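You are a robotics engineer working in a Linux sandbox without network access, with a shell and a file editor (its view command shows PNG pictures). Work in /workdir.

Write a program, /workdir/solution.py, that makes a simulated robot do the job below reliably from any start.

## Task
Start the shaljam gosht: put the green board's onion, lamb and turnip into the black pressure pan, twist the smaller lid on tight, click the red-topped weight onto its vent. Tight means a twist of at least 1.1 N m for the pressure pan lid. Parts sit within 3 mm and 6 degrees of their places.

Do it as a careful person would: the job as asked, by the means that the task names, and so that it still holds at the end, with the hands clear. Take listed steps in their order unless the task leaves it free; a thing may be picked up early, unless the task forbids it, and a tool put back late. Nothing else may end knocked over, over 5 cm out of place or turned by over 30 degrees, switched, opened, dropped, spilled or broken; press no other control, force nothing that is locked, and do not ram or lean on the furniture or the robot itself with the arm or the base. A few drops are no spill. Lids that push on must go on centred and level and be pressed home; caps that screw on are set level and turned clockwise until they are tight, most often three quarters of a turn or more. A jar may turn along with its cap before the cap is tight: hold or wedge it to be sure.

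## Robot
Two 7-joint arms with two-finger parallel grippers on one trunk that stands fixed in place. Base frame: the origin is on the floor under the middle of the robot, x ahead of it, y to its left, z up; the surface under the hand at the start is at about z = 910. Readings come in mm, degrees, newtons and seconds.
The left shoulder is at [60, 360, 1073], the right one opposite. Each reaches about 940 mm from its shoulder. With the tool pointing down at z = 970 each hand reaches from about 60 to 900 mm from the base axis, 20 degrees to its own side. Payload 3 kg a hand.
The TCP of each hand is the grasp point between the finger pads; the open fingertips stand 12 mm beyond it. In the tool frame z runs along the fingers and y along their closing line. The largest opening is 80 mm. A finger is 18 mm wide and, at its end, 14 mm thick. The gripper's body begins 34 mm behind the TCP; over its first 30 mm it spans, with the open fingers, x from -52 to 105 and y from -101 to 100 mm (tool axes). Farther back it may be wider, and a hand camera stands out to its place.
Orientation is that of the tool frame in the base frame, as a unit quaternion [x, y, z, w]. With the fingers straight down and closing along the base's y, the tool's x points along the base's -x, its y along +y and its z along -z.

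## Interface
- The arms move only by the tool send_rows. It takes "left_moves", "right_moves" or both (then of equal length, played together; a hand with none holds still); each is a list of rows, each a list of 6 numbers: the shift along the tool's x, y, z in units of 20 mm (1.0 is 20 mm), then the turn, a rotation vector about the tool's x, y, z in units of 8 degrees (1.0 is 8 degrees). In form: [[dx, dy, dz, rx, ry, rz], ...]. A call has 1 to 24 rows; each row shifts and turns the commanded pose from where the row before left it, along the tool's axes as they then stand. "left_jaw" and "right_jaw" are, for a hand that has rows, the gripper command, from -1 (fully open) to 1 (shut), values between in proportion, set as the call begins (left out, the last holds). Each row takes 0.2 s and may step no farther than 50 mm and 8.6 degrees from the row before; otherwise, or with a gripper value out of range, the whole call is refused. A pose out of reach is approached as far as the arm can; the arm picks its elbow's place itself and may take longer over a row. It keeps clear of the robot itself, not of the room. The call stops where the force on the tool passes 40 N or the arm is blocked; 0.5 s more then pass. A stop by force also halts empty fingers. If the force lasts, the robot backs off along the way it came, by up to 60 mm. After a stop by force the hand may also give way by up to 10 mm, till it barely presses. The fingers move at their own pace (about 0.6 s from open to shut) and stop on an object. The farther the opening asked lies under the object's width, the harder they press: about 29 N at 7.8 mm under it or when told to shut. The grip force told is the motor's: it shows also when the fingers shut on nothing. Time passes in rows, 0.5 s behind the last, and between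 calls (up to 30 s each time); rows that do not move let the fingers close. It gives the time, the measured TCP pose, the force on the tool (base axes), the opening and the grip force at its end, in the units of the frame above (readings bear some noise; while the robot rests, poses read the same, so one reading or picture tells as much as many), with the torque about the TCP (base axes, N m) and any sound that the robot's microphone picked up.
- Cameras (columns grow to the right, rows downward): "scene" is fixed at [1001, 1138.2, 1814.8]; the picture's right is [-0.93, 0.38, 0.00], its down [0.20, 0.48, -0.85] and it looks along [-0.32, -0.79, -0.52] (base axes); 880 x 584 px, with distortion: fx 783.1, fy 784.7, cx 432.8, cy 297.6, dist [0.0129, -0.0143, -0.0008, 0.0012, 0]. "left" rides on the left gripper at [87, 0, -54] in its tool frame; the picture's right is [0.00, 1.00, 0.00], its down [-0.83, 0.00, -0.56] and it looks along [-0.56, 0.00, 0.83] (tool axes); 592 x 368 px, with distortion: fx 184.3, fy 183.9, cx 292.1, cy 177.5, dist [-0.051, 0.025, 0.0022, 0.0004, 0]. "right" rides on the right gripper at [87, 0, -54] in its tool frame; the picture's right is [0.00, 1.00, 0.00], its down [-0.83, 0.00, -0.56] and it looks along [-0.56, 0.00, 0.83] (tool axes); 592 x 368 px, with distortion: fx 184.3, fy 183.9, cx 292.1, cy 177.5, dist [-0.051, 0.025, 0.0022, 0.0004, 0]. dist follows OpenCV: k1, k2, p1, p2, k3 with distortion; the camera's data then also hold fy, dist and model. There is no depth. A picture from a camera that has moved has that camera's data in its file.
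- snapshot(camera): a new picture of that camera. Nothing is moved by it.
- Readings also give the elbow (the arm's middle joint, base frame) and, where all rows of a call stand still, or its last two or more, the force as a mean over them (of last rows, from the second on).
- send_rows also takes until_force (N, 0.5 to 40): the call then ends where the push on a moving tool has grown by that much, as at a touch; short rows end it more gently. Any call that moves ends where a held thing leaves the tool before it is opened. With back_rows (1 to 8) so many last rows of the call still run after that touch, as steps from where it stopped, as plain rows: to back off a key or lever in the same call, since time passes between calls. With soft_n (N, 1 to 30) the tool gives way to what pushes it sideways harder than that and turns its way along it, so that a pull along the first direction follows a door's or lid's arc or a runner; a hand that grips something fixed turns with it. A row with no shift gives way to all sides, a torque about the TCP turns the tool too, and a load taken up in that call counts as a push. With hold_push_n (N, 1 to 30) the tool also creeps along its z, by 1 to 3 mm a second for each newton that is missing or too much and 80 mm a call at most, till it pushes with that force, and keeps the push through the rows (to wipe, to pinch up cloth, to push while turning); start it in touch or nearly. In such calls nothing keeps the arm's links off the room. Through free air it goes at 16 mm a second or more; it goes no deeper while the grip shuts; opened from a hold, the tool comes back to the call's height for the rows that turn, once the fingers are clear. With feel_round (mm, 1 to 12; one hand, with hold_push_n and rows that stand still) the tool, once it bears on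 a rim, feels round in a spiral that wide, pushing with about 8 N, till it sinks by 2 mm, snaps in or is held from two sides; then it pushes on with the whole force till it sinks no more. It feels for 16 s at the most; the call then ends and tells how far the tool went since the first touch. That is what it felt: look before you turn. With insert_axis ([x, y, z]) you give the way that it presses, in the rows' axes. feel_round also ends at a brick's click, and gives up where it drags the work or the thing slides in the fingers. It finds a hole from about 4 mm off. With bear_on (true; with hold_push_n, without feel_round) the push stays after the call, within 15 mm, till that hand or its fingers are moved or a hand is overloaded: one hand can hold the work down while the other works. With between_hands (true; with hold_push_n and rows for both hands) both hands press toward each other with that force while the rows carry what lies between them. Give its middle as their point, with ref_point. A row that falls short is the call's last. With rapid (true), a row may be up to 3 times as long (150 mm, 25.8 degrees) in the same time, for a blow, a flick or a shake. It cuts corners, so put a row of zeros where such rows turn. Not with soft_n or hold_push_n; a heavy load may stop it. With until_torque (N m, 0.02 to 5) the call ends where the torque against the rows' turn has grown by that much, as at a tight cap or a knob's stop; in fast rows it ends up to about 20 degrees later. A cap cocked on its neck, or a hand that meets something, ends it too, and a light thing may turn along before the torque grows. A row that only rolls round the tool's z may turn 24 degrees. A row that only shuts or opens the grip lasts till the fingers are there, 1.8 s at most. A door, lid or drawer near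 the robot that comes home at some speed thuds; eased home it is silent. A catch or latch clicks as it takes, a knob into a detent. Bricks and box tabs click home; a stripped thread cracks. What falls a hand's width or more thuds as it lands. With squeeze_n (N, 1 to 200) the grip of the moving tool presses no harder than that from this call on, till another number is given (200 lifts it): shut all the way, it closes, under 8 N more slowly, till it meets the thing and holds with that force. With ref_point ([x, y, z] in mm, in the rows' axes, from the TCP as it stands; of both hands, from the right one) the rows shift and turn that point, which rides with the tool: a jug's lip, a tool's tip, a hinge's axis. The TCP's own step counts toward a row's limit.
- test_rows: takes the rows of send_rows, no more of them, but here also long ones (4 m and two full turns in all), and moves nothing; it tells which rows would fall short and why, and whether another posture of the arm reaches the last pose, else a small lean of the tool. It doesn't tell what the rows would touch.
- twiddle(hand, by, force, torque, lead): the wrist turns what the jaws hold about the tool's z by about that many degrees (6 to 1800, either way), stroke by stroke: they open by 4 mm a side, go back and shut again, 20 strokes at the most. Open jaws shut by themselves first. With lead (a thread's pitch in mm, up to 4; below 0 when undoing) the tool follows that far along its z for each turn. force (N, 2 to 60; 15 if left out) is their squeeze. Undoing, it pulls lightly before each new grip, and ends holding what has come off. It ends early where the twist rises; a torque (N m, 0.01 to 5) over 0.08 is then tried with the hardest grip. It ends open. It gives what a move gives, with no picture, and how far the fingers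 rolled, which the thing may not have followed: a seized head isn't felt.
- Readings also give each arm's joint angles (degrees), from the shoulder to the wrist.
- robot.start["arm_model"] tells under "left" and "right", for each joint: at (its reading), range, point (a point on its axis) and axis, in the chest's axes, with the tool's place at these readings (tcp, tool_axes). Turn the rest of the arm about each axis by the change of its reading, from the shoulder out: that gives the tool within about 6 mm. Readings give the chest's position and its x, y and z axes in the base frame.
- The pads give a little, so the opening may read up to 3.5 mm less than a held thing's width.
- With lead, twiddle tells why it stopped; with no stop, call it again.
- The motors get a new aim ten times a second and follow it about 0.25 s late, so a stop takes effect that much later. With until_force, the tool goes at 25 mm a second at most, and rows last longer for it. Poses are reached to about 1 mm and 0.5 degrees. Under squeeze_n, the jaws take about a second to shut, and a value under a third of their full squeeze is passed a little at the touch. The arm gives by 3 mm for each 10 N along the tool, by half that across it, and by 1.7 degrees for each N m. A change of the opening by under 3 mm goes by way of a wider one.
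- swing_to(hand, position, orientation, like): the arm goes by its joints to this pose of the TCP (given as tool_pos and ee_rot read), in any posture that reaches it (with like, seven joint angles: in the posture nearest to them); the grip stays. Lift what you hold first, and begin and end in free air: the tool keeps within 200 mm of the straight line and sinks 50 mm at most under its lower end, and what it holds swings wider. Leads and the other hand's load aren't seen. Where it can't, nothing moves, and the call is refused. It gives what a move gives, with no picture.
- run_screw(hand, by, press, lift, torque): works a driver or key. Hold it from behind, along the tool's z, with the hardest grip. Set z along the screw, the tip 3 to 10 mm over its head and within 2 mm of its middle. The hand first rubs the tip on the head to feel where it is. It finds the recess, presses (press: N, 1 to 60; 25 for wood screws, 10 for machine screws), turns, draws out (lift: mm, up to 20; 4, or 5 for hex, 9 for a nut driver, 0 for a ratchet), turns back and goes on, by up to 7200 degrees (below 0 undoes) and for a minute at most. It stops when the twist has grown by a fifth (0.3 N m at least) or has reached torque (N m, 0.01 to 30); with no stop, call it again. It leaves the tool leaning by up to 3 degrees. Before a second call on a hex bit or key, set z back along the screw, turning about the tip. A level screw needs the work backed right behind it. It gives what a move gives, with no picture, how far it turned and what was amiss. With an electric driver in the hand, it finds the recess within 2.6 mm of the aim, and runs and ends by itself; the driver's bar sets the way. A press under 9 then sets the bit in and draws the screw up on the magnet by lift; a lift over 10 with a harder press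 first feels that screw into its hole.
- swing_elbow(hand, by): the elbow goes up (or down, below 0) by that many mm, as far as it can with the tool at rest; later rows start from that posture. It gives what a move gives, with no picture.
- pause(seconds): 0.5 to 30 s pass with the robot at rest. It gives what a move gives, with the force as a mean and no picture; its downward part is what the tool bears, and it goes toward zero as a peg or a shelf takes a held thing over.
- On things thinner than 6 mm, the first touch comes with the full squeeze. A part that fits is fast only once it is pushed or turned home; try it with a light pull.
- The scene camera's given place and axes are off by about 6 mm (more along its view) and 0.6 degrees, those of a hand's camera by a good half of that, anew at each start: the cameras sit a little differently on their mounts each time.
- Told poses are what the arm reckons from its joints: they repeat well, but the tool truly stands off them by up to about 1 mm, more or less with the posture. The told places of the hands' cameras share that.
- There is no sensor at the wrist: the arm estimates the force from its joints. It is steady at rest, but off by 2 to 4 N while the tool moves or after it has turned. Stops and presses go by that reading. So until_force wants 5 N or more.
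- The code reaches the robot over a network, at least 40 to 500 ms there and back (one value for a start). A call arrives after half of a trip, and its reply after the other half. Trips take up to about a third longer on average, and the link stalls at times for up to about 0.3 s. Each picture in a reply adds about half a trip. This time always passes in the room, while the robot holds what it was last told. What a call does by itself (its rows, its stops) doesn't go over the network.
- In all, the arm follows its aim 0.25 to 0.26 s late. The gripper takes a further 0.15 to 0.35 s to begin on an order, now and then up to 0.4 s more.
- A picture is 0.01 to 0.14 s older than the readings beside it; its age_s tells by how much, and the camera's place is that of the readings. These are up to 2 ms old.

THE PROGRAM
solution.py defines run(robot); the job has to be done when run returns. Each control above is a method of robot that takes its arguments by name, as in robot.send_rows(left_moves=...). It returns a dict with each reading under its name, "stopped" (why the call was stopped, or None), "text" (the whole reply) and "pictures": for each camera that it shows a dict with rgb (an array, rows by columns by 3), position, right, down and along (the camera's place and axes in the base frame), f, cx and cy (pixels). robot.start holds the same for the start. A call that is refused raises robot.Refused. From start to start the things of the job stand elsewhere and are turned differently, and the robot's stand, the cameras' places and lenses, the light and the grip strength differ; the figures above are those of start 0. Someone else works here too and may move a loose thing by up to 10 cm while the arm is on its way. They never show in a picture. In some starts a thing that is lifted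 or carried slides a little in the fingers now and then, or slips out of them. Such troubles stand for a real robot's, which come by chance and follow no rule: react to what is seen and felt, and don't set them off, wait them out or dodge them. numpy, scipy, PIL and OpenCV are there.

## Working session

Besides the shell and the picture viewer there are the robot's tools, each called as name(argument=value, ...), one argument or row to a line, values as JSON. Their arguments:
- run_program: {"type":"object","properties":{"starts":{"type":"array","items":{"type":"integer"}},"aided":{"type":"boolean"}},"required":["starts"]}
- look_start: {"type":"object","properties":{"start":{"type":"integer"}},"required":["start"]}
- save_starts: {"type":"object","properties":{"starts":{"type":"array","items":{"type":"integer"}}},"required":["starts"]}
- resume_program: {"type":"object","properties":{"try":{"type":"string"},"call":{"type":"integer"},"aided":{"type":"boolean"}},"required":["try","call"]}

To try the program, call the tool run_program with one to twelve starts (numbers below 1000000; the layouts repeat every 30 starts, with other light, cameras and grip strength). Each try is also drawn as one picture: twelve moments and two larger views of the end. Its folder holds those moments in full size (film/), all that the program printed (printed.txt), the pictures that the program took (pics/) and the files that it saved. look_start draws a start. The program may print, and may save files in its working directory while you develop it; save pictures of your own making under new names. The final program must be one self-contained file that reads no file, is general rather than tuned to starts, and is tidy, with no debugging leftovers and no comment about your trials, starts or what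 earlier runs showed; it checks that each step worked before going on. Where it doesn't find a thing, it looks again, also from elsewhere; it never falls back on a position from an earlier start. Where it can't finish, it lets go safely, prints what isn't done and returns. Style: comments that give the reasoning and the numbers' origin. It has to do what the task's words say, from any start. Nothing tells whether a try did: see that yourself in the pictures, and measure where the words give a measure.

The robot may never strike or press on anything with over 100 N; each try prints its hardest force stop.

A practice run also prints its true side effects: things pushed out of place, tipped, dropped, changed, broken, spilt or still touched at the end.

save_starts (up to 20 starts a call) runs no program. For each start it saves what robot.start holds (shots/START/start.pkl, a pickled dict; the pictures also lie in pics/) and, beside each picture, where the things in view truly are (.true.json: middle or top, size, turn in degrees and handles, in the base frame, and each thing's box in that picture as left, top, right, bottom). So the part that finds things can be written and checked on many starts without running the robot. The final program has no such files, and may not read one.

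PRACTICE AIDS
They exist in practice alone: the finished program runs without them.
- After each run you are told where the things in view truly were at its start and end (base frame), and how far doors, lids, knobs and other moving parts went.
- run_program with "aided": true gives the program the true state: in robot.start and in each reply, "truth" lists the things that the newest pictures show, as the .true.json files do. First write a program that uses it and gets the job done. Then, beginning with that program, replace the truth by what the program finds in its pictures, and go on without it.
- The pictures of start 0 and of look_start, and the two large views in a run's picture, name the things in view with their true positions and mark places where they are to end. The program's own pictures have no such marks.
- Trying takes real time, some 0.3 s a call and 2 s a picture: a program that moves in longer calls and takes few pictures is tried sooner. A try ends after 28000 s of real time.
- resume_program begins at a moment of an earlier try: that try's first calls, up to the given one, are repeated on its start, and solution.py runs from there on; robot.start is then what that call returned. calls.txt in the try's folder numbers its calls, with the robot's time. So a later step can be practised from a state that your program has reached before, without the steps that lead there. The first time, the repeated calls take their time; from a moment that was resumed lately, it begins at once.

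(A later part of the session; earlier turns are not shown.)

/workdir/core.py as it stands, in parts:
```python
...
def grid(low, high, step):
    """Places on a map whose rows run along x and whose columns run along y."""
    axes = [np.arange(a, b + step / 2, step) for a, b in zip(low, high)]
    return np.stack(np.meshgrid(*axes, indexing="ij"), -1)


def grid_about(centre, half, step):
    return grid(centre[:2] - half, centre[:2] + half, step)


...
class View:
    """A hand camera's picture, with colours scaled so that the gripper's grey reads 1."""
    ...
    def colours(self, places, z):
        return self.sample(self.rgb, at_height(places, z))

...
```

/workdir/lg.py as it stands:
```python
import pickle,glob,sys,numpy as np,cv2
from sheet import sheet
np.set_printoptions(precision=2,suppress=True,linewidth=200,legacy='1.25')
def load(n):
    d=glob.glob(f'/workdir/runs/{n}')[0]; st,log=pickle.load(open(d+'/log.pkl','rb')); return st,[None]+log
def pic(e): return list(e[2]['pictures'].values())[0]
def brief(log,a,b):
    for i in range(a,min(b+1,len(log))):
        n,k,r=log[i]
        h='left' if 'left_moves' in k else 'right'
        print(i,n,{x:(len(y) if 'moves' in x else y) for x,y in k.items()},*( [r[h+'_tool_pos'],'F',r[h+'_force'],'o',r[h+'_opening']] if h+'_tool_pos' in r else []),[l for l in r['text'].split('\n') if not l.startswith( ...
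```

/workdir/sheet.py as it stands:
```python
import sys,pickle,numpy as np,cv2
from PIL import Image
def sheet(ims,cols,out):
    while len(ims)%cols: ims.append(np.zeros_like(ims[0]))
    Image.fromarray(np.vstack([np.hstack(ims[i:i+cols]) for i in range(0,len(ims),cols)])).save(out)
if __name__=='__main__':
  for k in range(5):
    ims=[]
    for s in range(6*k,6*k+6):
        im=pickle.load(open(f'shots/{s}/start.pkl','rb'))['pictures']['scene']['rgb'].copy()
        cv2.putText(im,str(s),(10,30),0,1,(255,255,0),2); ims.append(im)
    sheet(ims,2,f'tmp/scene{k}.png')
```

run_program(
  starts=[120,121,122,123,124,125,126,127,128,129,130,131],
  aided=true,
)

```text
start 120: the program ran to its end; ended at 71 s after 40 calls; force stops 0; side effects: none; picture: runs/013_start120/film.png
truly, at the start (base frame, mm): black pressure pan middle [517.0, -99.0, 958.0], turned 87.0 degrees; onion wedge middle [426.0, 332.0, 932.0], turned -58.0 degrees; onion wedge middle [552.0, 308.0, 932.0], turned 8.0 degrees; onion wedge middle [610.0, 141.0, 928.0], turned -140.0 degrees; lamb morsel middle [486.0, 351.0, 932.0], turned 16.0 degrees; lamb morsel middle [408.0, 62.0, 923.0], turned -130.0 degrees; lamb morsel middle [375.0, 252.0, 924.0], turned 49.0 degrees; lamb morsel middle [495.0, 121.0, 932.0], turned -85.0 degrees; turnip cube middle [370.0, 351.0, 922.0], turned -178.0 degrees; turnip cube middle [557.0, 253.0, 931.0], turned -97.0 degrees; turnip cube middle [557.0, 187.0, 930.0], turned -82.0 degrees; turnip cube middle [382.0, -24.0, 922.0], turned -167.0 degrees; pressure pan lid middle [485.0, -409.0, 937.0], turned 130.0 degrees; vent weight middle [378.0, -125.0, 926.0], turned -162.0 degrees; front left knob middle [660.0, -400.0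, 930.0], turned to 0.0 degrees (shut 0.0, open 240.0); green prep board middle [495.0, 220.0, 914.0], turned -90.0 degrees
truly, at the end (base frame, mm): black pressure pan middle [517.0, -99.0, 958.0], turned 87.0 degrees; onion wedge middle [426.0, 332.0, 932.0], turned -58.0 degrees; onion wedge middle [552.0, 308.0, 932.0], turned 8.0 degrees; onion wedge middle [610.0, 141.0, 928.0], turned -140.0 degrees; lamb morsel middle [486.0, 351.0, 932.0], turned 16.0 degrees; lamb morsel middle [408.0, 62.0, 923.0], turned -130.0 degrees; lamb morsel middle [375.0, 252.0, 924.0], turned 49.0 degrees; lamb morsel middle [495.0, 121.0, 932.0], turned -85.0 degrees; turnip cube middle [370.0, 351.0, 922.0], turned -178.0 degrees; turnip cube middle [557.0, 253.0, 931.0], turned -97.0 degrees; turnip cube middle [557.0, 187.0, 930.0], turned -82.0 degrees; turnip cube middle [382.0, -24.0, 922.0], turned -167.0 degrees; pressure pan lid middle [485.0, -409.0, 937.0], turned 130.0 degrees; vent weight middle [378.0, -125.0, 926.0], turned -162.0 degrees; top pan unit pan drawer middle [602.0, -10.0, 786.0], slid to 0.0 (shut 0.0, open 475.0); green prep board middle [495.0, 220.0, 914.0], turned -90.0 degrees
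truly, parts that move: front left knob turns from 0 (shut) to 240 (open) degrees: 0 at the start, 0 to 0 on the way, 0 at the end; whistle weight slides from 0 (shut) to 6 (open) mm: -0 at the start, -0 to -0 on the way, -0 at the end; back left knob turns from 0 (shut) to 240 (open) degrees: 0 at the start, 0 to 0 on the way, 0 at the end; top pan unit pan drawer slides from 0 (shut) to 475 (open) mm: 0 at the start, 0 to 0 on the way, 0 at the end

start 121: the program ran to its end; ended at 66 s after 40 calls; force stops 0; side effects: none; picture: runs/013_start121/film.png
truly, at the start (base frame, mm): black pressure pan middle [559.0, -96.0, 958.0], turned -86.0 degrees; onion wedge middle [447.0, 334.0, 932.0], turned -143.0 degrees; onion wedge middle [652.0, 47.0, 923.0], turned -176.0 degrees; onion wedge middle [663.0, 186.0, 928.0], turned 57.0 degrees; lamb morsel middle [482.0, 281.0, 932.0], turned 152.0 degrees; lamb morsel middle [640.0, 316.0, 932.0], turned 76.0 degrees; lamb morsel middle [464.0, 201.0, 933.0], turned -25.0 degrees; lamb morsel middle [549.0, 116.0, 932.0], turned -84.0 degrees; turnip cube middle [540.0, 314.0, 931.0], turned 106.0 degrees; turnip cube middle [608.0, 248.0, 931.0], turned -95.0 degrees; turnip cube middle [610.0, 183.0, 930.0], turned -81.0 degrees; turnip cube middle [547.0, 189.0, 931.0], turned 92.0 degrees; pressure pan lid middle [546.0, -394.0, 937.0], turned -7.0 degrees; vent weight middle [426.0, -122.0, 926.0], turned -3.0 degrees; scrap bowl middle [755.0, 305.0, 944.0], turned -90.0 degrees; onion end middle [734.0, 305.0, 929.0], turned 29.0 degrees
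truly, at the end (base frame, mm): black pressure pan middle [559.0, -96.0, 958.0], turned -86.0 degrees; onion wedge middle [447.0, 334.0, 932.0], turned -143.0 degrees; onion wedge middle [652.0, 47.0, 923.0], turned -176.0 degrees; onion wedge middle [663.0, 186.0, 928.0], turned 57.0 degrees; lamb morsel middle [482.0, 281.0, 932.0], turned 152.0 degrees; lamb morsel middle [640.0, 316.0, 932.0], turned 76.0 degrees; lamb morsel middle [464.0, 201.0, 933.0], turned -25.0 degrees; lamb morsel middle [549.0, 116.0, 932.0], turned -84.0 degrees; turnip cube middle [540.0, 314.0, 931.0], turned 106.0 degrees; turnip cube middle [608.0, 248.0, 931.0], turned -95.0 degrees; turnip cube middle [610.0, 183.0, 930.0], turned -81.0 degrees; turnip cube middle [547.0, 189.0, 931.0], turned 92.0 degrees; pressure pan lid middle [546.0, -394.0, 937.0], turned -7.0 degrees; vent weight middle [426.0, -122.0, 926.0], turned -3.0 degrees; whistle weight middle [845.0, -100.0, 973.0], slid to -0.0 (shut 0.0, open 6.0); green prep board middle [547.0, 214.0, 914.0], turned -89.0 degrees
truly, parts that move: front left knob turns from 0 (shut) to 240 (open) degrees: 0 at the start, 0 to 0 on the way, 0 at the end; whistle weight slides from 0 (shut) to 6 (open) mm: -0 at the start, -0 to -0 on the way, -0 at the end; back left knob turns from 0 (shut) to 240 (open) degrees: 0 at the start, 0 to 0 on the way, 0 at the end

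start 122: the program ran to its end; ended at 63 s after 40 calls; force stops 0; side effects: none; picture: runs/013_start122/film.png
truly, at the start (base frame, mm): black pressure pan middle [550.0, -75.0, 958.0], turned -90.0 degrees; onion wedge middle [429.0, 332.0, 923.0], turned 74.0 degrees; onion wedge middle [520.0, 180.0, 932.0], turned -103.0 degrees; onion wedge middle [645.0, 92.0, 932.0], turned -50.0 degrees; lamb morsel middle [530.0, 326.0, 932.0], turned 157.0 degrees; lamb morsel middle [558.0, 253.0, 932.0], turned -89.0 degrees; lamb morsel middle [418.0, 266.0, 924.0], turned 87.0 degrees; lamb morsel middle [556.0, 121.0, 932.0], turned -86.0 degrees; turnip cube middle [615.0, 342.0, 931.0], turned 9.0 degrees; turnip cube middle [620.0, 252.0, 931.0], turned -97.0 degrees; turnip cube middle [619.0, 186.0, 930.0], turned -83.0 degrees; turnip cube middle [421.0, 132.0, 922.0], turned 65.0 degrees; pressure pan lid middle [552.0, -353.0, 937.0], turned -95.0 degrees; vent weight middle [441.0, -170.0, 926.0], turned -89.0 degrees; scrap bowl middle [755.0, 305.0, 944.0], turned -90.0 degrees; onion end middle [734.0, 305.0, 929.0], turned 29.0 degrees
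truly, at the end (base frame, mm): black pressure pan middle [550.0, -75.0, 958.0], turned -90.0 degrees; onion wedge middle [429.0, 332.0, 923.0], turned 74.0 degrees; onion wedge middle [520.0, 180.0, 932.0], turned -103.0 degrees; onion wedge middle [645.0, 92.0, 932.0], turned -50.0 degrees; lamb morsel middle [530.0, 326.0, 932.0], turned 157.0 degrees; lamb morsel middle [558.0, 253.0, 932.0], turned -89.0 degrees; lamb morsel middle [418.0, 266.0, 924.0], turned 87.0 degrees; lamb morsel middle [556.0, 121.0, 932.0], turned -86.0 degrees; turnip cube middle [615.0, 342.0, 931.0], turned 9.0 degrees; turnip cube middle [620.0, 252.0, 931.0], turned -97.0 degrees; turnip cube middle [619.0, 186.0, 930.0], turned -83.0 degrees; turnip cube middle [421.0, 132.0, 922.0], turned 65.0 degrees; pressure pan lid middle [552.0, -353.0, 937.0], turned -95.0 degrees; vent weight middle [441.0, -170.0, 926.0], turned -89.0 degrees; front left knob middle [710.0, -400.0, 930.0], turned to 0.0 degrees (shut 0.0, open 240.0); whistle weight middle [845.0, -100.0, 973.0], slid to -0.0 (shut 0.0, open 6.0)
truly, parts that move: front left knob turns from 0 (shut) to 240 (open) degrees: 0 at the start, 0 to 0 on the way, 0 at the end; whistle weight slides from 0 (shut) to 6 (open) mm: -0 at the start, -0 to -0 on the way, -0 at the end; back left knob turns from 0 (shut) to 240 (open) degrees: 0 at the start, 0 to 0 on the way, 0 at the end

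start 123: the program ran to its end; ended at 78 s after 40 calls; force stops 0; side effects: none; picture: runs/013_start123/film.png
truly, at the start (base frame, mm): black pressure pan middle [550.0, -75.0, 958.0], turned -90.0 degrees; onion wedge middle [416.0, 320.0, 923.0], turned 179.0 degrees; onion wedge middle [659.0, 180.0, 928.0], turned -35.0 degrees; onion wedge middle [552.0, 239.0, 932.0], turned -59.0 degrees; lamb morsel middle [463.0, 303.0, 932.0], turned -2.0 degrees; lamb morsel middle [430.0, 205.0, 927.0], turned 99.0 degrees; lamb morsel middle [504.0, 182.0, 933.0], turned 173.0 degrees; lamb morsel middle [420.0, 44.0, 923.0], turned 178.0 degrees; turnip cube middle [530.0, 356.0, 931.0], turned 30.0 degrees; turnip cube middle [607.0, 253.0, 931.0], turned -97.0 degrees; turnip cube middle [607.0, 187.0, 930.0], turned -82.0 degrees; turnip cube middle [483.0, 54.0, 924.0], turned 2.0 degrees; pressure pan lid middle [567.0, -399.0, 937.0], turned -17.0 degrees; vent weight middle [568.0, -242.0, 926.0], turned 123.0 degrees; green prep board middle [545.0, 220.0, 914.0], turned -90.0 degrees; onion end middle [734.0, 305.0, 929.0], turned 29.0 degrees
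truly, at the end (base frame, mm): black pressure pan middle [550.0, -75.0, 958.0], turned -90.0 degrees; onion wedge middle [416.0, 320.0, 923.0], turned 179.0 degrees; onion wedge middle [659.0, 180.0, 928.0], turned -35.0 degrees; onion wedge middle [552.0, 239.0, 932.0], turned -59.0 degrees; lamb morsel middle [463.0, 303.0, 932.0], turned -2.0 degrees; lamb morsel middle [430.0, 205.0, 927.0], turned 99.0 degrees; lamb morsel middle [504.0, 182.0, 933.0], turned 173.0 degrees; lamb morsel middle [420.0, 44.0, 923.0], turned 178.0 degrees; turnip cube middle [530.0, 356.0, 931.0], turned 30.0 degrees; turnip cube middle [607.0, 253.0, 931.0], turned -97.0 degrees; turnip cube middle [607.0, 187.0, 930.0], turned -82.0 degrees; turnip cube middle [483.0, 54.0, 924.0], turned 2.0 degrees; pressure pan lid middle [567.0, -399.0, 937.0], turned -17.0 degrees; vent weight middle [568.0, -242.0, 926.0], turned 123.0 degrees; front left knob middle [710.0, -400.0, 930.0], turned to 0.0 degrees (shut 0.0, open 240.0); whistle weight middle [845.0, -100.0, 973.0], slid to -0.0 (shut 0.0, open 6.0)
truly, parts that move: whistle weight slides from 0 (shut) to 6 (open) mm: -0 at the start, -0 to -0 on the way, -0 at the end; front left knob turns from 0 (shut) to 240 (open) degrees: 0 at the start, 0 to 0 on the way, 0 at the end; back left knob turns from 0 (shut) to 240 (open) degrees: 0 at the start, 0 to 0 on the way, 0 at the end; top pan unit pan drawer slides from 0 (shut) to 475 (open) mm: 0 at the start, 0 to 0 on the way, 0 at the end

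start 124: the program ran to its end; ended at 64 s after 40 calls; force stops 0; side effects: none; picture: runs/013_start124/film.png
truly, at the start (base frame, mm): black pressure pan middle [505.0, -164.0, 958.0], turned -90.0 degrees; onion wedge middle [398.0, 190.0, 932.0], turned 47.0 degrees; onion wedge middle [453.0, 171.0, 932.0], turned 91.0 degrees; onion wedge middle [380.0, 9.0, 928.0], turned 56.0 degrees; lamb morsel middle [367.0, 255.0, 923.0], turned 62.0 degrees; lamb morsel middle [443.0, 109.0, 932.0], turned -23.0 degrees; lamb morsel middle [380.0, 86.0, 928.0], turned 57.0 degrees; lamb morsel middle [495.0, 21.0, 932.0], turned -85.0 degrees; turnip cube middle [555.0, 253.0, 931.0], turned 51.0 degrees; turnip cube middle [557.0, 153.0, 931.0], turned -97.0 degrees; turnip cube middle [557.0, 87.0, 930.0], turned -82.0 degrees; turnip cube middle [473.0, 231.0, 931.0], turned -162.0 degrees; pressure pan lid middle [479.0, -480.0, 937.0], turned 175.0 degrees; vent weight middle [382.0, -145.0, 926.0], turned 91.0 degrees; green prep board middle [495.0, 120.0, 914.0], turned -90.0 degrees; onion end middle [684.0, 205.0, 929.0], turned 29.0 degrees
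truly, at the end (base frame, mm): black pressure pan middle [505.0, -164.0, 958.0], turned -90.0 degrees; onion wedge middle [398.0, 190.0, 932.0], turned 47.0 degrees; onion wedge middle [453.0, 171.0, 932.0], turned 91.0 degrees; onion wedge middle [380.0, 9.0, 928.0], turned 56.0 degrees; lamb morsel middle [367.0, 255.0, 923.0], turned 62.0 degrees; lamb morsel middle [443.0, 109.0, 932.0], turned -23.0 degrees; lamb morsel middle [380.0, 86.0, 928.0], turned 57.0 degrees; lamb morsel middle [495.0, 21.0, 932.0], turned -85.0 degrees; turnip cube middle [555.0, 253.0, 931.0], turned 51.0 degrees; turnip cube middle [557.0, 153.0, 931.0], turned -97.0 degrees; turnip cube middle [557.0, 87.0, 930.0], turned -82.0 degrees; turnip cube middle [473.0, 231.0, 931.0], turned -162.0 degrees; pressure pan lid middle [479.0, -480.0, 937.0], turned 175.0 degrees; vent weight middle [382.0, -145.0, 926.0], turned 91.0 degrees; green prep board middle [495.0, 120.0, 914.0], turned -90.0 degrees; whistle weight middle [795.0, -200.0, 973.0], slid to -0.0 (shut 0.0, open 6.0)
truly, parts that move: whistle weight slides from 0 (shut) to 6 (open) mm: -0 at the start, -0 to -0 on the way, -0 at the end; front left knob turns from 0 (shut) to 240 (open) degrees: 0 at the start, 0 to 0 on the way, 0 at the end; back left knob turns from 0 (shut) to 240 (open) degrees: 0 at the start, 0 to 0 on the way, 0 at the end

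start 125: the program ran to its end; ended at 75 s after 40 calls; force stops 0; side effects: none; picture: runs/013_start125/film.png
truly, at the start (base frame, mm): black pressure pan middle [560.0, -32.0, 958.0], turned -87.0 degrees; onion wedge middle [493.0, 372.0, 932.0], turned 28.0 degrees; onion wedge middle [610.0, 191.0, 932.0], turned 77.0 degrees; onion wedge middle [522.0, 220.0, 932.0], turned 72.0 degrees; lamb morsel middle [635.0, 366.0, 932.0], turned 138.0 degrees; lamb morsel middle [421.0, 354.0, 923.0], turned 42.0 degrees; lamb morsel middle [606.0, 140.0, 933.0], turned -71.0 degrees; lamb morsel middle [545.0, 171.0, 932.0], turned -85.0 degrees; turnip cube middle [661.0, 231.0, 927.0], turned -75.0 degrees; turnip cube middle [607.0, 303.0, 931.0], turned -97.0 degrees; turnip cube middle [607.0, 237.0, 930.0], turned -82.0 degrees; turnip cube middle [475.0, 121.0, 928.0], turned 10.0 degrees; pressure pan lid middle [526.0, -349.0, 937.0], turned -61.0 degrees; vent weight middle [419.0, -85.0, 926.0], turned -152.0 degrees; green prep board middle [545.0, 270.0, 914.0], turned -90.0 degrees; front left knob middle [710.0, -350.0, 930.0], turned to 0.0 degrees (shut 0.0, open 240.0)
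truly, at the end (base frame, mm): black pressure pan middle [560.0, -32.0, 958.0], turned -87.0 degrees; onion wedge middle [493.0, 372.0, 932.0], turned 28.0 degrees; onion wedge middle [610.0, 191.0, 932.0], turned 77.0 degrees; onion wedge middle [522.0, 220.0, 932.0], turned 72.0 degrees; lamb morsel middle [635.0, 366.0, 932.0], turned 138.0 degrees; lamb morsel middle [421.0, 354.0, 923.0], turned 42.0 degrees; lamb morsel middle [606.0, 140.0, 933.0], turned -71.0 degrees; lamb morsel middle [545.0, 171.0, 932.0], turned -85.0 degrees; turnip cube middle [661.0, 231.0, 927.0], turned -75.0 degrees; turnip cube middle [607.0, 303.0, 931.0], turned -97.0 degrees; turnip cube middle [607.0, 237.0, 930.0], turned -82.0 degrees; turnip cube middle [475.0, 121.0, 928.0], turned 10.0 degrees; pressure pan lid middle [526.0, -349.0, 937.0], turned -61.0 degrees; vent weight middle [419.0, -85.0, 926.0], turned -152.0 degrees; green prep board middle [545.0, 270.0, 914.0], turned -90.0 degrees; whistle weight middle [845.0, -50.0, 973.0], slid to -0.0 (shut 0.0, open 6.0)
truly, parts that move: front left knob turns from 0 (shut) to 240 (open) degrees: 0 at the start, 0 to 0 on the way, 0 at the end; whistle weight slides from 0 (shut) to 6 (open) mm: -0 at the start, -0 to -0 on the way, -0 at the end; back left knob turns from 0 (shut) to 240 (open) degrees: 0 at the start, 0 to 0 on the way, 0 at the end

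start 126: the program ran to its end; ended at 81 s after 40 calls; force stops 0; side effects: none; picture: runs/013_start126/film.png
truly, at the start (base frame, mm): black pressure pan middle [623.0, -210.0, 958.0], turned -89.0 degrees; onion wedge middle [509.0, 167.0, 932.0], turned 128.0 degrees; onion wedge middle [713.0, 88.0, 923.0], turned -93.0 degrees; onion wedge middle [468.0, 59.0, 923.0], turned -32.0 degrees; lamb morsel middle [585.0, 245.0, 932.0], turned 39.0 degrees; lamb morsel middle [649.0, 232.0, 932.0], turned -89.0 degrees; lamb morsel middle [610.0, 85.0, 933.0], turned 179.0 degrees; lamb morsel middle [595.0, 21.0, 932.0], turned -85.0 degrees; turnip cube middle [468.0, 110.0, 923.0], turned -80.0 degrees; turnip cube middle [657.0, 153.0, 931.0], turned -97.0 degrees; turnip cube middle [657.0, 87.0, 930.0], turned -82.0 degrees; turnip cube middle [677.0, 26.0, 931.0], turned -99.0 degrees; pressure pan lid middle [584.0, -466.0, 937.0], turned 1.0 degrees; vent weight middle [471.0, -201.0, 926.0], turned -54.0 degrees; green prep board middle [595.0, 120.0, 914.0], turned -90.0 degrees
truly, at the end (base frame, mm): black pressure pan middle [623.0, -210.0, 958.0], turned -89.0 degrees; onion wedge middle [509.0, 167.0, 932.0], turned 128.0 degrees; onion wedge middle [713.0, 88.0, 923.0], turned -93.0 degrees; onion wedge middle [468.0, 59.0, 923.0], turned -32.0 degrees; lamb morsel middle [585.0, 245.0, 932.0], turned 39.0 degrees; lamb morsel middle [649.0, 232.0, 932.0], turned -89.0 degrees; lamb morsel middle [610.0, 85.0, 933.0], turned 179.0 degrees; lamb morsel middle [595.0, 21.0, 932.0], turned -85.0 degrees; turnip cube middle [468.0, 110.0, 923.0], turned -80.0 degrees; turnip cube middle [657.0, 153.0, 931.0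], turned -97.0 degrees; turnip cube middle [657.0, 87.0, 930.0], turned -82.0 degrees; turnip cube middle [677.0, 26.0, 931.0], turned -99.0 degrees; pressure pan lid middle [584.0, -466.0, 937.0], turned 1.0 degrees; vent weight middle [471.0, -201.0, 926.0], turned -54.0 degrees; top pan unit pan drawer middle [702.0, -110.0, 786.0], slid to 0.0 (shut 0.0, open 475.0); green prep board middle [595.0, 120.0, 914.0], turned -90.0 degrees
truly, parts that move: whistle weight slides from 0 (shut) to 6 (open) mm: -0 at the start, -0 to -0 on the way, -0 at the end; front left knob turns from 0 (shut) to 240 (open) degrees: 0 at the start, 0 to 0 on the way, 0 at the end; back left knob turns from 0 (shut) to 240 (open) degrees: 0 at the start, 0 to 0 on the way, 0 at the end; top pan unit pan drawer slides from 0 (shut) to 475 (open) mm: 0 at the start, 0 to 0 on the way, 0 at the end

start 127: the program ran to its end; ended at 62 s after 40 calls; force stops 0; side effects: none; picture: runs/013_start127/film.png
truly, at the start (base frame, mm): black pressure pan middle [453.0, -14.0, 958.0], turned -94.0 degrees; onion wedge middle [329.0, 211.0, 928.0], turned 40.0 degrees; onion wedge middle [366.0, 278.0, 932.0], turned -145.0 degrees; onion wedge middle [559.0, 205.0, 929.0], turned -32.0 degrees; lamb morsel middle [359.0, 398.0, 932.0], turned 0.0 degrees; lamb morsel middle [555.0, 148.0, 929.0], turned -9.0 degrees; lamb morsel middle [445.0, 238.0, 933.0], turned -100.0 degrees; lamb morsel middle [445.0, 171.0, 932.0], turned -85.0 degrees; turnip cube middle [556.0, 390.0, 928.0], turned -83.0 degrees; turnip cube middle [507.0, 303.0, 931.0], turned -97.0 degrees; turnip cube middle [507.0, 237.0, 930.0], turned -82.0 degrees; turnip cube middle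 [450.0, 357.0, 931.0], turned -71.0 degrees; pressure pan lid middle [438.0, -322.0, 937.0], turned 34.0 degrees; vent weight middle [315.0, 13.0, 926.0], turned 74.0 degrees; scrap bowl middle [655.0, 355.0, 944.0], turned -90.0 degrees; onion end middle [634.0, 355.0, 929.0], turned 29.0 degrees
truly, at the end (base frame, mm): black pressure pan middle [453.0, -14.0, 958.0], turned -94.0 degrees; onion wedge middle [329.0, 211.0, 928.0], turned 40.0 degrees; onion wedge middle [366.0, 278.0, 932.0], turned -145.0 degrees; onion wedge middle [559.0, 205.0, 929.0], turned -32.0 degrees; lamb morsel middle [359.0, 398.0, 932.0], turned 0.0 degrees; lamb morsel middle [555.0, 148.0, 929.0], turned -9.0 degrees; lamb morsel middle [445.0, 238.0, 933.0], turned -100.0 degrees; lamb morsel middle [445.0, 171.0, 932.0], turned -85.0 degrees; turnip cube middle [556.0, 390.0, 928.0], turned -83.0 degrees; turnip cube middle [507.0, 303.0, 931.0], turned -97.0 degrees; turnip cube middle [507.0, 237.0, 930.0], turned -82.0 degrees; turnip cube middle [450.0, 357.0, 931.0], turned -71.0 degrees; pressure pan lid middle [438.0, -322.0, 937.0], turned 34.0 degrees; vent weight middle [315.0, 13.0, 926.0], turned 74.0 degrees; green prep board middle [445.0, 270.0, 914.0], turned -90.0 degrees; onion end middle [634.0, 355.0, 929.0], turned 29.0 degrees
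truly, parts that move: whistle weight slides from 0 (shut) to 6 (open) mm: -0 at the start, -0 to -0 on the way, -0 at the end; front left knob turns from 0 (shut) to 240 (open) degrees: 0 at the start, 0 to 0 on the way, 0 at the end; back left knob turns from 0 (shut) to 240 (open) degrees: 0 at the start, 0 to 0 on the way, 0 at the end

start 128: the program ran to its end; ended at 14 s after 12 calls; force stops 0; side effects: none; picture: runs/013_start128/film.png
truly, at the start (base frame, mm): black pressure pan middle [600.0, 25.0, 958.0], turned -90.0 degrees; onion wedge middle [475.0, 177.0, 923.0], turned 76.0 degrees; onion wedge middle [602.0, 275.0, 932.0], turned -71.0 degrees; onion wedge middle [465.0, 235.0, 923.0], turned -84.0 degrees; lamb morsel middle [574.0, 459.0, 932.0], turned -153.0 degrees; lamb morsel middle [512.0, 315.0, 932.0], turned -83.0 degrees; lamb morsel middle [531.0, 187.0, 933.0], turned 98.0 degrees; lamb morsel middle [595.0, 221.0, 932.0], turned -85.0 degrees; turnip cube middle [658.0, 437.0, 931.0], turned -146.0 degrees; turnip cube middle [657.0, 353.0, 931.0], turned -97.0 degrees; turnip cube middle [657.0, 287.0, 930.0], turned -82.0 degrees; turnip cube middle [712.0, 187.0, 926.0], turned -62.0 degrees; pressure pan lid middle [555.0, -262.0, 937.0], turned 147.0 degrees; vent weight middle [470.0, -29.0, 926.0], turned 138.0 degrees; green prep board middle [595.0, 320.0, 914.0], turned -90.0 degrees; onion end middle [784.0, 405.0, 929.0], turned 29.0 degrees
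truly, at the end (base frame, mm): black pressure pan middle [600.0, 25.0, 958.0], turned -90.0 degrees; onion wedge middle [475.0, 177.0, 923.0], turned 76.0 degrees; onion wedge middle [602.0, 275.0, 932.0], turned -71.0 degrees; onion wedge middle [465.0, 235.0, 923.0], turned -84.0 degrees; lamb morsel middle [574.0, 459.0, 932.0], turned -153.0 degrees; lamb morsel middle [512.0, 315.0, 932.0], turned -83.0 degrees; lamb morsel middle [531.0, 187.0, 933.0], turned 98.0 degrees; lamb morsel middle [595.0, 221.0, 932.0], turned -85.0 degrees; turnip cube middle [658.0, 437.0, 931.0], turned -146.0 degrees; turnip cube middle [657.0, 353.0, 931.0], turned -97.0 degrees; turnip cube middle [657.0, 287.0, 930.0], turned -82.0 degrees; turnip cube middle [712.0, 187.0, 926.0], turned -62.0 degrees; pressure pan lid middle [555.0, -262.0, 937.0], turned 147.0 degrees; vent weight middle [470.0, -29.0, 926.0], turned 138.0 degrees; green prep board middle [595.0, 320.0, 914.0], turned -90.0 degrees
truly, parts that move: front left knob turns from 0 (shut) to 240 (open) degrees: 0 at the start, 0 to 0 on the way, 0 at the end; back left knob turns from 0 (shut) to 240 (open) degrees: 0 at the start, 0 to 0 on the way, 0 at the end
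[12] view()
  File "solution.py", line 722, in overview
    raise Mishap("the board, the pan and the lid were not all found")
<run_path>.Mishap: the board, the pan and the lid were not all found

start 129: the program ran to its end; ended at 58 s after 40 calls; force stops 0; side effects: none; picture: runs/013_start129/film.png
truly, at the start (base frame, mm): black pressure pan middle [397.0, -76.0, 958.0], turned 90.0 degrees; onion wedge middle [333.0, 342.0, 928.0], turned -106.0 degrees; onion wedge middle [323.0, 273.0, 923.0], turned -99.0 degrees; onion wedge middle [398.0, 342.0, 932.0], turned -18.0 degrees; lamb morsel middle [395.0, 188.0, 932.0], turned 67.0 degrees; lamb morsel middle [510.0, 143.0, 932.0], turned 95.0 degrees; lamb morsel middle [327.0, 222.0, 924.0], turned 97.0 degrees; lamb morsel middle [557.0, 27.0, 923.0], turned 135.0 degrees; turnip cube middle [568.0, 190.0, 927.0], turned -112.0 degrees; turnip cube middle [512.0, 264.0, 931.0], turned -96.0 degrees; turnip cube middle [513.0, 199.0, 930.0], turned -81.0 degrees; turnip cube middle [323.0, 165.0, 922.0], turned -160.0 degrees; pressure pan lid middle [438.0, -387.0, 937.0], turned 83.0 degrees; vent weight middle [456.0, -235.0, 926.0], turned 8.0 degrees; whistle weight middle [745.0, -100.0, 973.0], slid to -0.0 (shut 0.0, open 6.0); pressure cooker lid middle [740.0, -14.0, 957.0], turned 93.0 degrees
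truly, at the end (base frame, mm): black pressure pan middle [397.0, -76.0, 958.0], turned 90.0 degrees; onion wedge middle [333.0, 342.0, 928.0], turned -106.0 degrees; lamb morsel middle [395.0, 188.0, 932.0], turned 67.0 degrees; lamb morsel middle [510.0, 143.0, 932.0], turned 95.0 degrees; lamb morsel middle [557.0, 27.0, 923.0], turned 135.0 degrees; turnip cube middle [568.0, 190.0, 927.0], turned -112.0 degrees; turnip cube middle [512.0, 264.0, 931.0], turned -96.0 degrees; turnip cube middle [513.0, 199.0, 930.0], turned -81.0 degrees; pressure pan lid middle [438.0, -387.0, 937.0], turned 83.0 degrees; vent weight middle [456.0, -235.0, 926.0], turned 8.0 degrees; front left knob middle [610.0, -400.0, 930.0], turned to 0.0 degrees (shut 0.0, open 240.0); whistle weight middle [745.0, -100.0, 973.0], slid to -0.0 (shut 0.0, open 6.0); pressure cooker lid middle [740.0, -14.0, 957.0], turned 93.0 degrees; back left knob middle [610.0, -510.0, 930.0], turned to 0.0 degrees (shut 0.0, open 240.0); green prep board middle [451.0, 230.0, 914.0], turned -89.0 degrees; onion end middle [634.0, 305.0, 929.0], turned 29.0 degrees
truly, parts that move: whistle weight slides from 0 (shut) to 6 (open) mm: -0 at the start, -0 to -0 on the way, -0 at the end; front left knob turns from 0 (shut) to 240 (open) degrees: 0 at the start, 0 to 0 on the way, 0 at the end; back left knob turns from 0 (shut) to 240 (open) degrees: 0 at the start, 0 to 0 on the way, 0 at the end

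start 130: the program ran to its end; ended at 72 s after 40 calls; force stops 0; side effects: none; picture: runs/013_start130/film.png
truly, at the start (base frame, mm): black pressure pan middle [525.0, -55.0, 958.0], turned -94.0 degrees; onion wedge middle [441.0, 267.0, 932.0], turned 23.0 degrees; onion wedge middle [382.0, 321.0, 928.0], turned -64.0 degrees; onion wedge middle [387.0, 148.0, 927.0], turned 106.0 degrees; lamb morsel middle [443.0, 399.0, 932.0], turned -21.0 degrees; lamb morsel middle [373.0, 32.0, 923.0], turned -66.0 degrees; lamb morsel middle [499.0, 365.0, 933.0], turned -121.0 degrees; lamb morsel middle [503.0, 172.0, 932.0], turned -84.0 degrees; turnip cube middle [385.0, 374.0, 928.0], turned 43.0 degrees; turnip cube middle [562.0, 305.0, 931.0], turned -95.0 degrees; turnip cube middle [563.0, 240.0, 930.0], turned -81.0 degrees; turnip cube middle [575.0, 160.0, 931.0], turned -61.0 degrees; pressure pan lid middle [479.0, -341.0, 937.0], turned -54.0 degrees; vent weight middle [400.0, -112.0, 926.0], turned -73.0 degrees; whistle weight middle [795.0, -50.0, 973.0], slid to -0.0 (shut 0.0, open 6.0); pressure cooker lid middle [790.0, 36.0, 957.0], turned 93.0 degrees
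truly, at the end (base frame, mm): black pressure pan middle [525.0, -55.0, 958.0], turned -94.0 degrees; onion wedge middle [441.0, 267.0, 932.0], turned 23.0 degrees; onion wedge middle [382.0, 321.0, 928.0], turned -64.0 degrees; onion wedge middle [387.0, 148.0, 927.0], turned 106.0 degrees; lamb morsel middle [443.0, 399.0, 932.0], turned -21.0 degrees; lamb morsel middle [373.0, 32.0, 923.0], turned -66.0 degrees; lamb morsel middle [499.0, 365.0, 933.0], turned -121.0 degrees; lamb morsel middle [503.0, 172.0, 932.0], turned -84.0 degrees; turnip cube middle [385.0, 374.0, 928.0], turned 43.0 degrees; turnip cube middle [562.0, 305.0, 931.0], turned -95.0 degrees; turnip cube middle [563.0, 240.0, 930.0], turned -81.0 degrees; turnip cube middle [575.0, 160.0, 931.0], turned -61.0 degrees; pressure pan lid middle [479.0, -341.0, 937.0], turned -54.0 degrees; vent weight middle [400.0, -112.0, 926.0], turned -73.0 degrees; green prep board middle [501.0, 271.0, 914.0], turned -89.0 degrees; front left knob middle [660.0, -350.0, 930.0], turned to 0.0 degrees (shut 0.0, open 240.0)
truly, parts that move: whistle weight slides from 0 (shut) to 6 (open) mm: -0 at the start, -0 to -0 on the way, -0 at the end; front left knob turns from 0 (shut) to 240 (open) degrees: 0 at the start, 0 to 0 on the way, 0 at the end; back left knob turns from 0 (shut) to 240 (open) degrees: 0 at the start, 0 to 0 on the way, 0 at the end

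start 131: the program ran to its end; ended at 74 s after 40 calls; force stops 0; side effects: none; picture: runs/013_start131/film.png
truly, at the start (base frame, mm): black pressure pan middle [633.0, -75.0, 958.0], turned -92.0 degrees; onion wedge middle [503.0, 170.0, 932.0], turned 34.0 degrees; onion wedge middle [718.0, 335.0, 923.0], turned -76.0 degrees; onion wedge middle [528.0, 106.0, 932.0], turned 179.0 degrees; lamb morsel middle [567.0, 341.0, 932.0], turned 112.0 degrees; lamb morsel middle [505.0, 351.0, 932.0], turned -118.0 degrees; lamb morsel middle [472.0, 29.0, 924.0], turned -103.0 degrees; lamb morsel middle [595.0, 121.0, 932.0], turned -85.0 degrees; turnip cube middle [511.0, 278.0, 931.0], turned -159.0 degrees; turnip cube middle [657.0, 253.0, 931.0], turned -97.0 degrees; turnip cube middle [657.0, 187.0, 930.0], turned -82.0 degrees; turnip cube middle [709.0, 129.0, 927.0], turned -70.0 degrees; pressure pan lid middle [607.0, -320.0, 937.0], turned 89.0 degrees; vent weight middle [493.0, -133.0, 926.0], turned -69.0 degrees; green prep board middle [595.0, 220.0, 914.0], turned -90.0 degrees; onion end middle [784.0, 305.0, 929.0], turned 29.0 degrees
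truly, at the end (base frame, mm): black pressure pan middle [633.0, -75.0, 958.0], turned -92.0 degrees; onion wedge middle [503.0, 170.0, 932.0], turned 34.0 degrees; onion wedge middle [718.0, 335.0, 923.0], turned -76.0 degrees; onion wedge middle [528.0, 106.0, 932.0], turned 179.0 degrees; lamb morsel middle [567.0, 341.0, 932.0], turned 112.0 degrees; lamb morsel middle [505.0, 351.0, 932.0], turned -118.0 degrees; lamb morsel middle [472.0, 29.0, 924.0], turned -103.0 degrees; lamb morsel middle [595.0, 121.0, 932.0], turned -85.0 degrees; turnip cube middle [511.0, 278.0, 931.0], turned -159.0 degrees; turnip cube middle [657.0, 253.0, 931.0], turned -97.0 degrees; turnip cube middle [657.0, 187.0, 930.0], turned -82.0 degrees; turnip cube middle [709.0, 129.0, 927.0], turned -70.0 degrees; pressure pan lid middle [607.0, -320.0, 937.0], turned 89.0 degrees; vent weight middle [493.0, -133.0, 926.0], turned -69.0 degrees; whistle weight middle [895.0, -100.0, 973.0], slid to -0.0 (shut 0.0, open 6.0); front left knob middle [760.0, -400.0, 930.0], turned to 0.0 degrees (shut 0.0, open 240.0)
truly, parts that move: front left knob turns from 0 (shut) to 240 (open) degrees: 0 at the start, 0 to 0 on the way, 0 at the end; whistle weight slides from 0 (shut) to 6 (open) mm: -0 at the start, -0 to -0 on the way, -0 at the end; back left knob turns from 0 (shut) to 240 (open) degrees: 0 at the start, 0 to 0 on the way, 0 at the end; oven mode dial turns from 0 (shut) to 270 (open) degrees: 0 at the start, 0 to 0 on the way, 0 at the end
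```

```bash
cd /workdir; cat runs/013_start128/dbg.txt | head -4 | cut -c1-200; grep -h "DBG overview\|DBG survey" runs/013_*/dbg.txt | sed 's/Block.*inf)//' | cut -c1-100 | paste - - ; python - <<'E'
from lg import *
st,log=load('013_start128')
ims=[pic(log[i])['rgb'] for i in range(1,len(log)) if log[i][0]=='snapshot']
sheet([st['pictures']['left']['rgb'],st['pictures']['right']['rgb']]+ims[:4],2,'/workdir/tmp.png')
E
```

```text
[4] DBG overview Block(centre=([591., 316.]), top=919.0, radius=0.0, half=(144.0, 97.0), yaw=90.0, wall=inf) [595.  20.] 0.33 [ 555.  -282.5] 0.43
[8] DBG overview Block(centre=([596., 316.]), top=919.0, radius=0.0, half=(143.99996948242188, 103.99998474121094), yaw=90.0, wall=inf) [597.5  20. ] 0.28 [ 550.  -262.5] 0.53
[12] DBG overview Block(centre=([596., 315.]), top=919.0, radius=0.0, half=(142.99996948242188, 103.99998474121094), yaw=90.0, wall=inf) [595.  20.] 0.28 [ 550. -265.] 0.48
[12] view()
[4] DBG overview  [515. -95.] 0.64 [ 482.5 -405. ] 0.82	[26] DBG survey [517.47 -98.61] 0.72 87.00 [705.  307.5] 0.77
[4] DBG overview  [555.  -97.5] 0.56 [ 540.  -397.5] 0.83	[26] DBG survey [560.26 -97.  ] 0.73 94.50 [752.5 302.5] 0.80
[4] DBG overview  [547.5 -72.5] 0.67 [ 552.5 -352.5] 0.84	[26] DBG survey [549.81 -75.97] 0.67 89.50 [752.5 305. ] 0.68
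[4] DBG overview  [547.5 -75. ] 0.44 [ 562.5 -402.5] 0.70	[26] DBG survey [550.13 -76.2 ] 0.66 89.50 [752.5 302.5] 0.79
[4] DBG overview  [ 505. -170.] 0.38 [ 477.5 -480. ] 0.66	[26] DBG survey [ 504.28 -164.03] 0.71 90.00 [702.5 200. ] 0.75
[4] DBG overview  [555. -30.] 0.56 [ 522.5 -347.5] 0.84	[26] DBG survey [559.69 -30.63] 0.70 93.00 [750. 355.] 0.76
[4] DBG overview  [ 620. -210.] 0.72 [ 582.5 -467.5] 0.75	[26] DBG survey [ 625.13 -209.44] 0.74 91.00 [802.5 205. ] 0.73
[4] DBG overview  [450.  -22.5] 0.38 [ 435.  -327.5] 0.71	[26] DBG survey [451.7  -13.88] 0.71 86.00 [652.5 352.5] 0.71
[4] DBG overview  [595.  20.] 0.33 [ 555.  -282.5] 0.43	[8] DBG overview  [597.5  20. ] 0.28 [ 550.  -262.5] 0.53
[12] DBG overview  [595.  20.] 0.28 [ 550. -265.] 0.48	[4] DBG overview  [392.5 -75. ] 0.64 [ 432.5 -387.5] 0.79
[26] DBG survey [396.45 -76.74] 0.70 89.50 [652.5 305. ] 0.78	[4] DBG overview  [525. -55.] 0.41 [ 480.  -347.5] 0.75
[26] DBG survey [524.46 -56.79] 0.70 86.00 [705.  352.5] 0.65	[4] DBG overview  [630. -80.] 0.63 [ 605.  -322.5] 0.81
[26] DBG survey [633.16 -75.39] 0.70 88.50 [805. 305.] 0.71	
```

View /workdir/tmp.png

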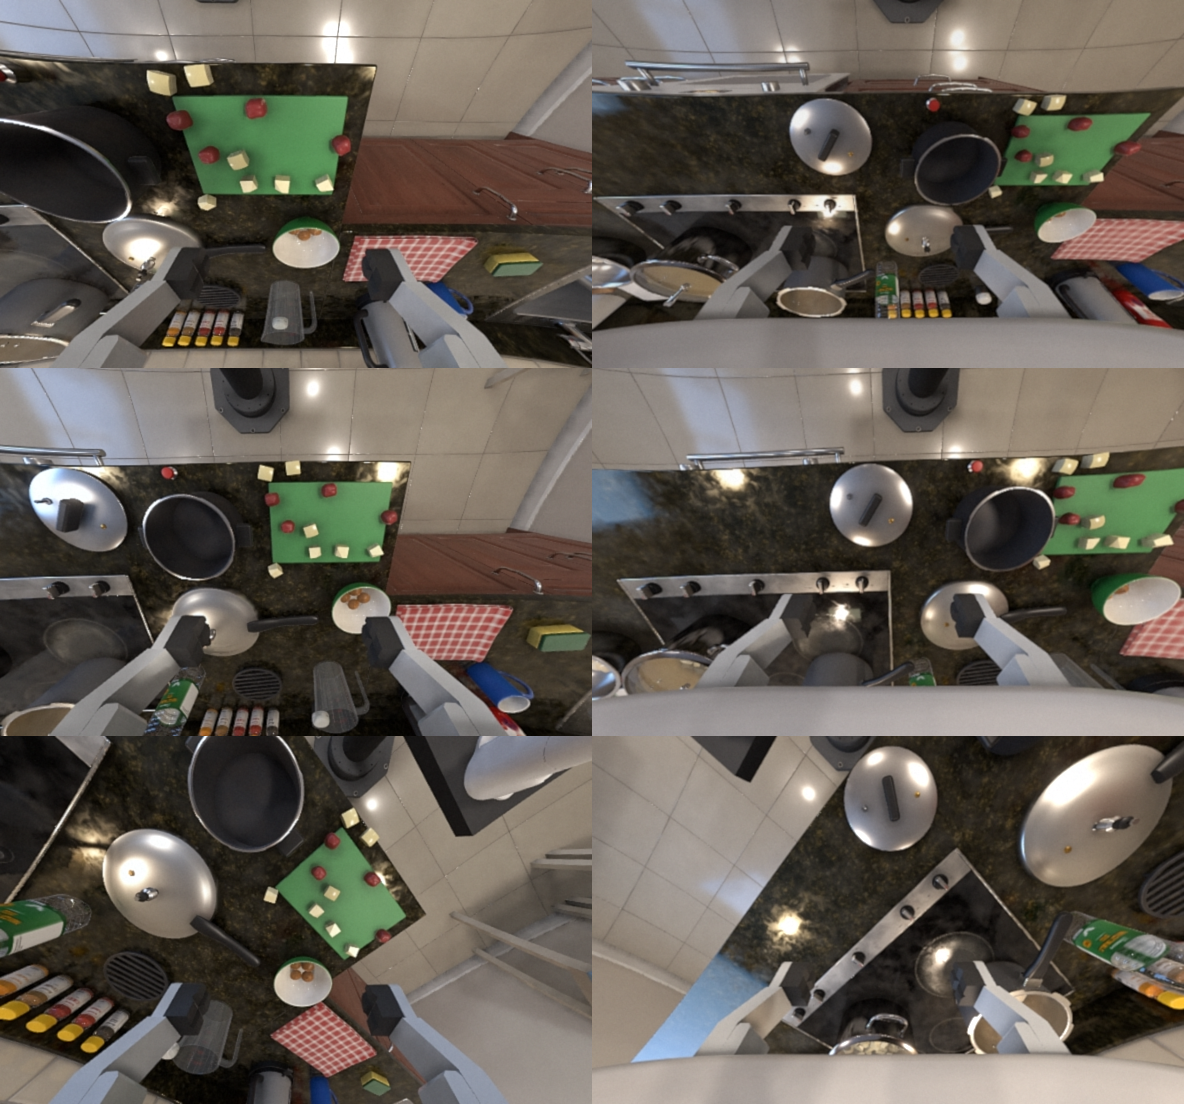

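```bash
cd /workdir && cat > ds.py <<'E'
from lg import *
import core,re,os
from core import View
FOOD=('onion wedge','lamb morsel','turnip cube')
def mounts(n):
    t=open(glob.glob(f'/workdir/runs/{n}')[0]+'/dbg.txt').read()
    m=[np.array(x.split(),float) for x in re.findall(r'DBG mount \[(.*?)\]',t)]
    return dict(right=m[0],left=m[1])
def views(n):
    st,log=load(n); M=mounts(n)
    grey={s:np.median(st['pictures'][s]['rgb'][-6:,250:340].reshape(-1,3),0) for s in M}
    V={}
    for i in range(1,len(log)):
        if log[i][0]=='snapshot' and log[i][1]['camera']!='scene':
            s=log[i][1]['camera']; V[i]=View(pic(log[i]),grey[s],M[s]); V[i].side=s; V[i].truth=log[i][2].get('truth',[])
    T={}
    for i in range(1,27):
        for t in log[i][2].get('truth',[]): T[(t['name'],tuple(t['centre']))]=t
    return V,list(T.values())
E
cat > t5.py <<'E'
from ds import *
import matplotlib; matplotlib.use('Agg'); import matplotlib.pyplot as plt
fig,ax=plt.subplots(2,2,figsize=(16,12))
for n in [f'013_start{s}' for s in range(120,132) if s!=128]+['012_start28','012_start9','011_start4']:
    V,T=views(n)
    b=[t for t in T if 'board' in t['name']]
    if not b: continue
    b=np.array(b[0]['centre'][:2])
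    for i,v in V.items():
        if i>26: break
        for t in T:
            if t['name'] in FOOD+('vent weight',):
                c=np.array(t['centre']); 
                if np.linalg.norm(c[:2]-v.position[:2])>1.3*(v.position[2]-c[2]): continue
                rgb,seen=v.colours(core.grid_about(c,6,6),c[2] if t['name']!='vent weight' else 943); rgb=rgb[seen]
                r,g,bl=rgb.T
                if t['name'] in ('onion wedge','turnip cube'):
                    col='y' if 'onion' in t['name'] else 'g'
                    ax[0,0].plot(g,(2*g-r-bl)/g,col+'.',ms=2); ax[0,1].plot(g/r,bl/g,col+'.',ms=2)
                else:
                    col='m' if 'lamb' in t['name'] else 'r'
                    ax[1,0].plot(r,g/r,col+'.',ms=2); ax[1,1].plot(g/r,bl/g,col+'.',ms=2)
        for pl,col in ((core.grid(b+[-230,-300],b+[-170,250],50),'k'),(core.grid_about(b+[300,-320],60,30),'b'),(core.grid(b+[-100,190],b+[100,250],40),'c')):
            rgb,seen=v.colours(pl,929); seen&=np.linalg.norm(pl-v.position[:2],axis=-1)<1.3*(v.position[2]-929); r,g,bl=rgb[seen].T
            ax[0,0].plot(g,(2*g-r-bl)/g,col+'.',ms=2); ax[0,1].plot(g/r,bl/g,col+'.',ms=2); ax[1,0].plot(r,g/r,col+'.',ms=2); ax[1,1].plot(g/r,bl/g,col+'.',ms=2)
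ax[0,0].axis([0,2,-.2,.5]); ax[0,1].axis([.7,1.4,.4,1.2]); ax[1,0].axis([0,2,.1,1.1]); ax[1,1].axis([.1,1.1,.5,1.4])
for a in ax.ravel(): a.grid()
plt.tight_layout(); plt.savefig('tmp.png',dpi=80)
E
python t5.py 2>&1 | tail -3
```

```text
    import matplotlib; matplotlib.use('Agg'); import matplotlib.pyplot as plt
    ^^^^^^^^^^^^^^^^^
ModuleNotFoundError: No module named 'matplotlib'
```

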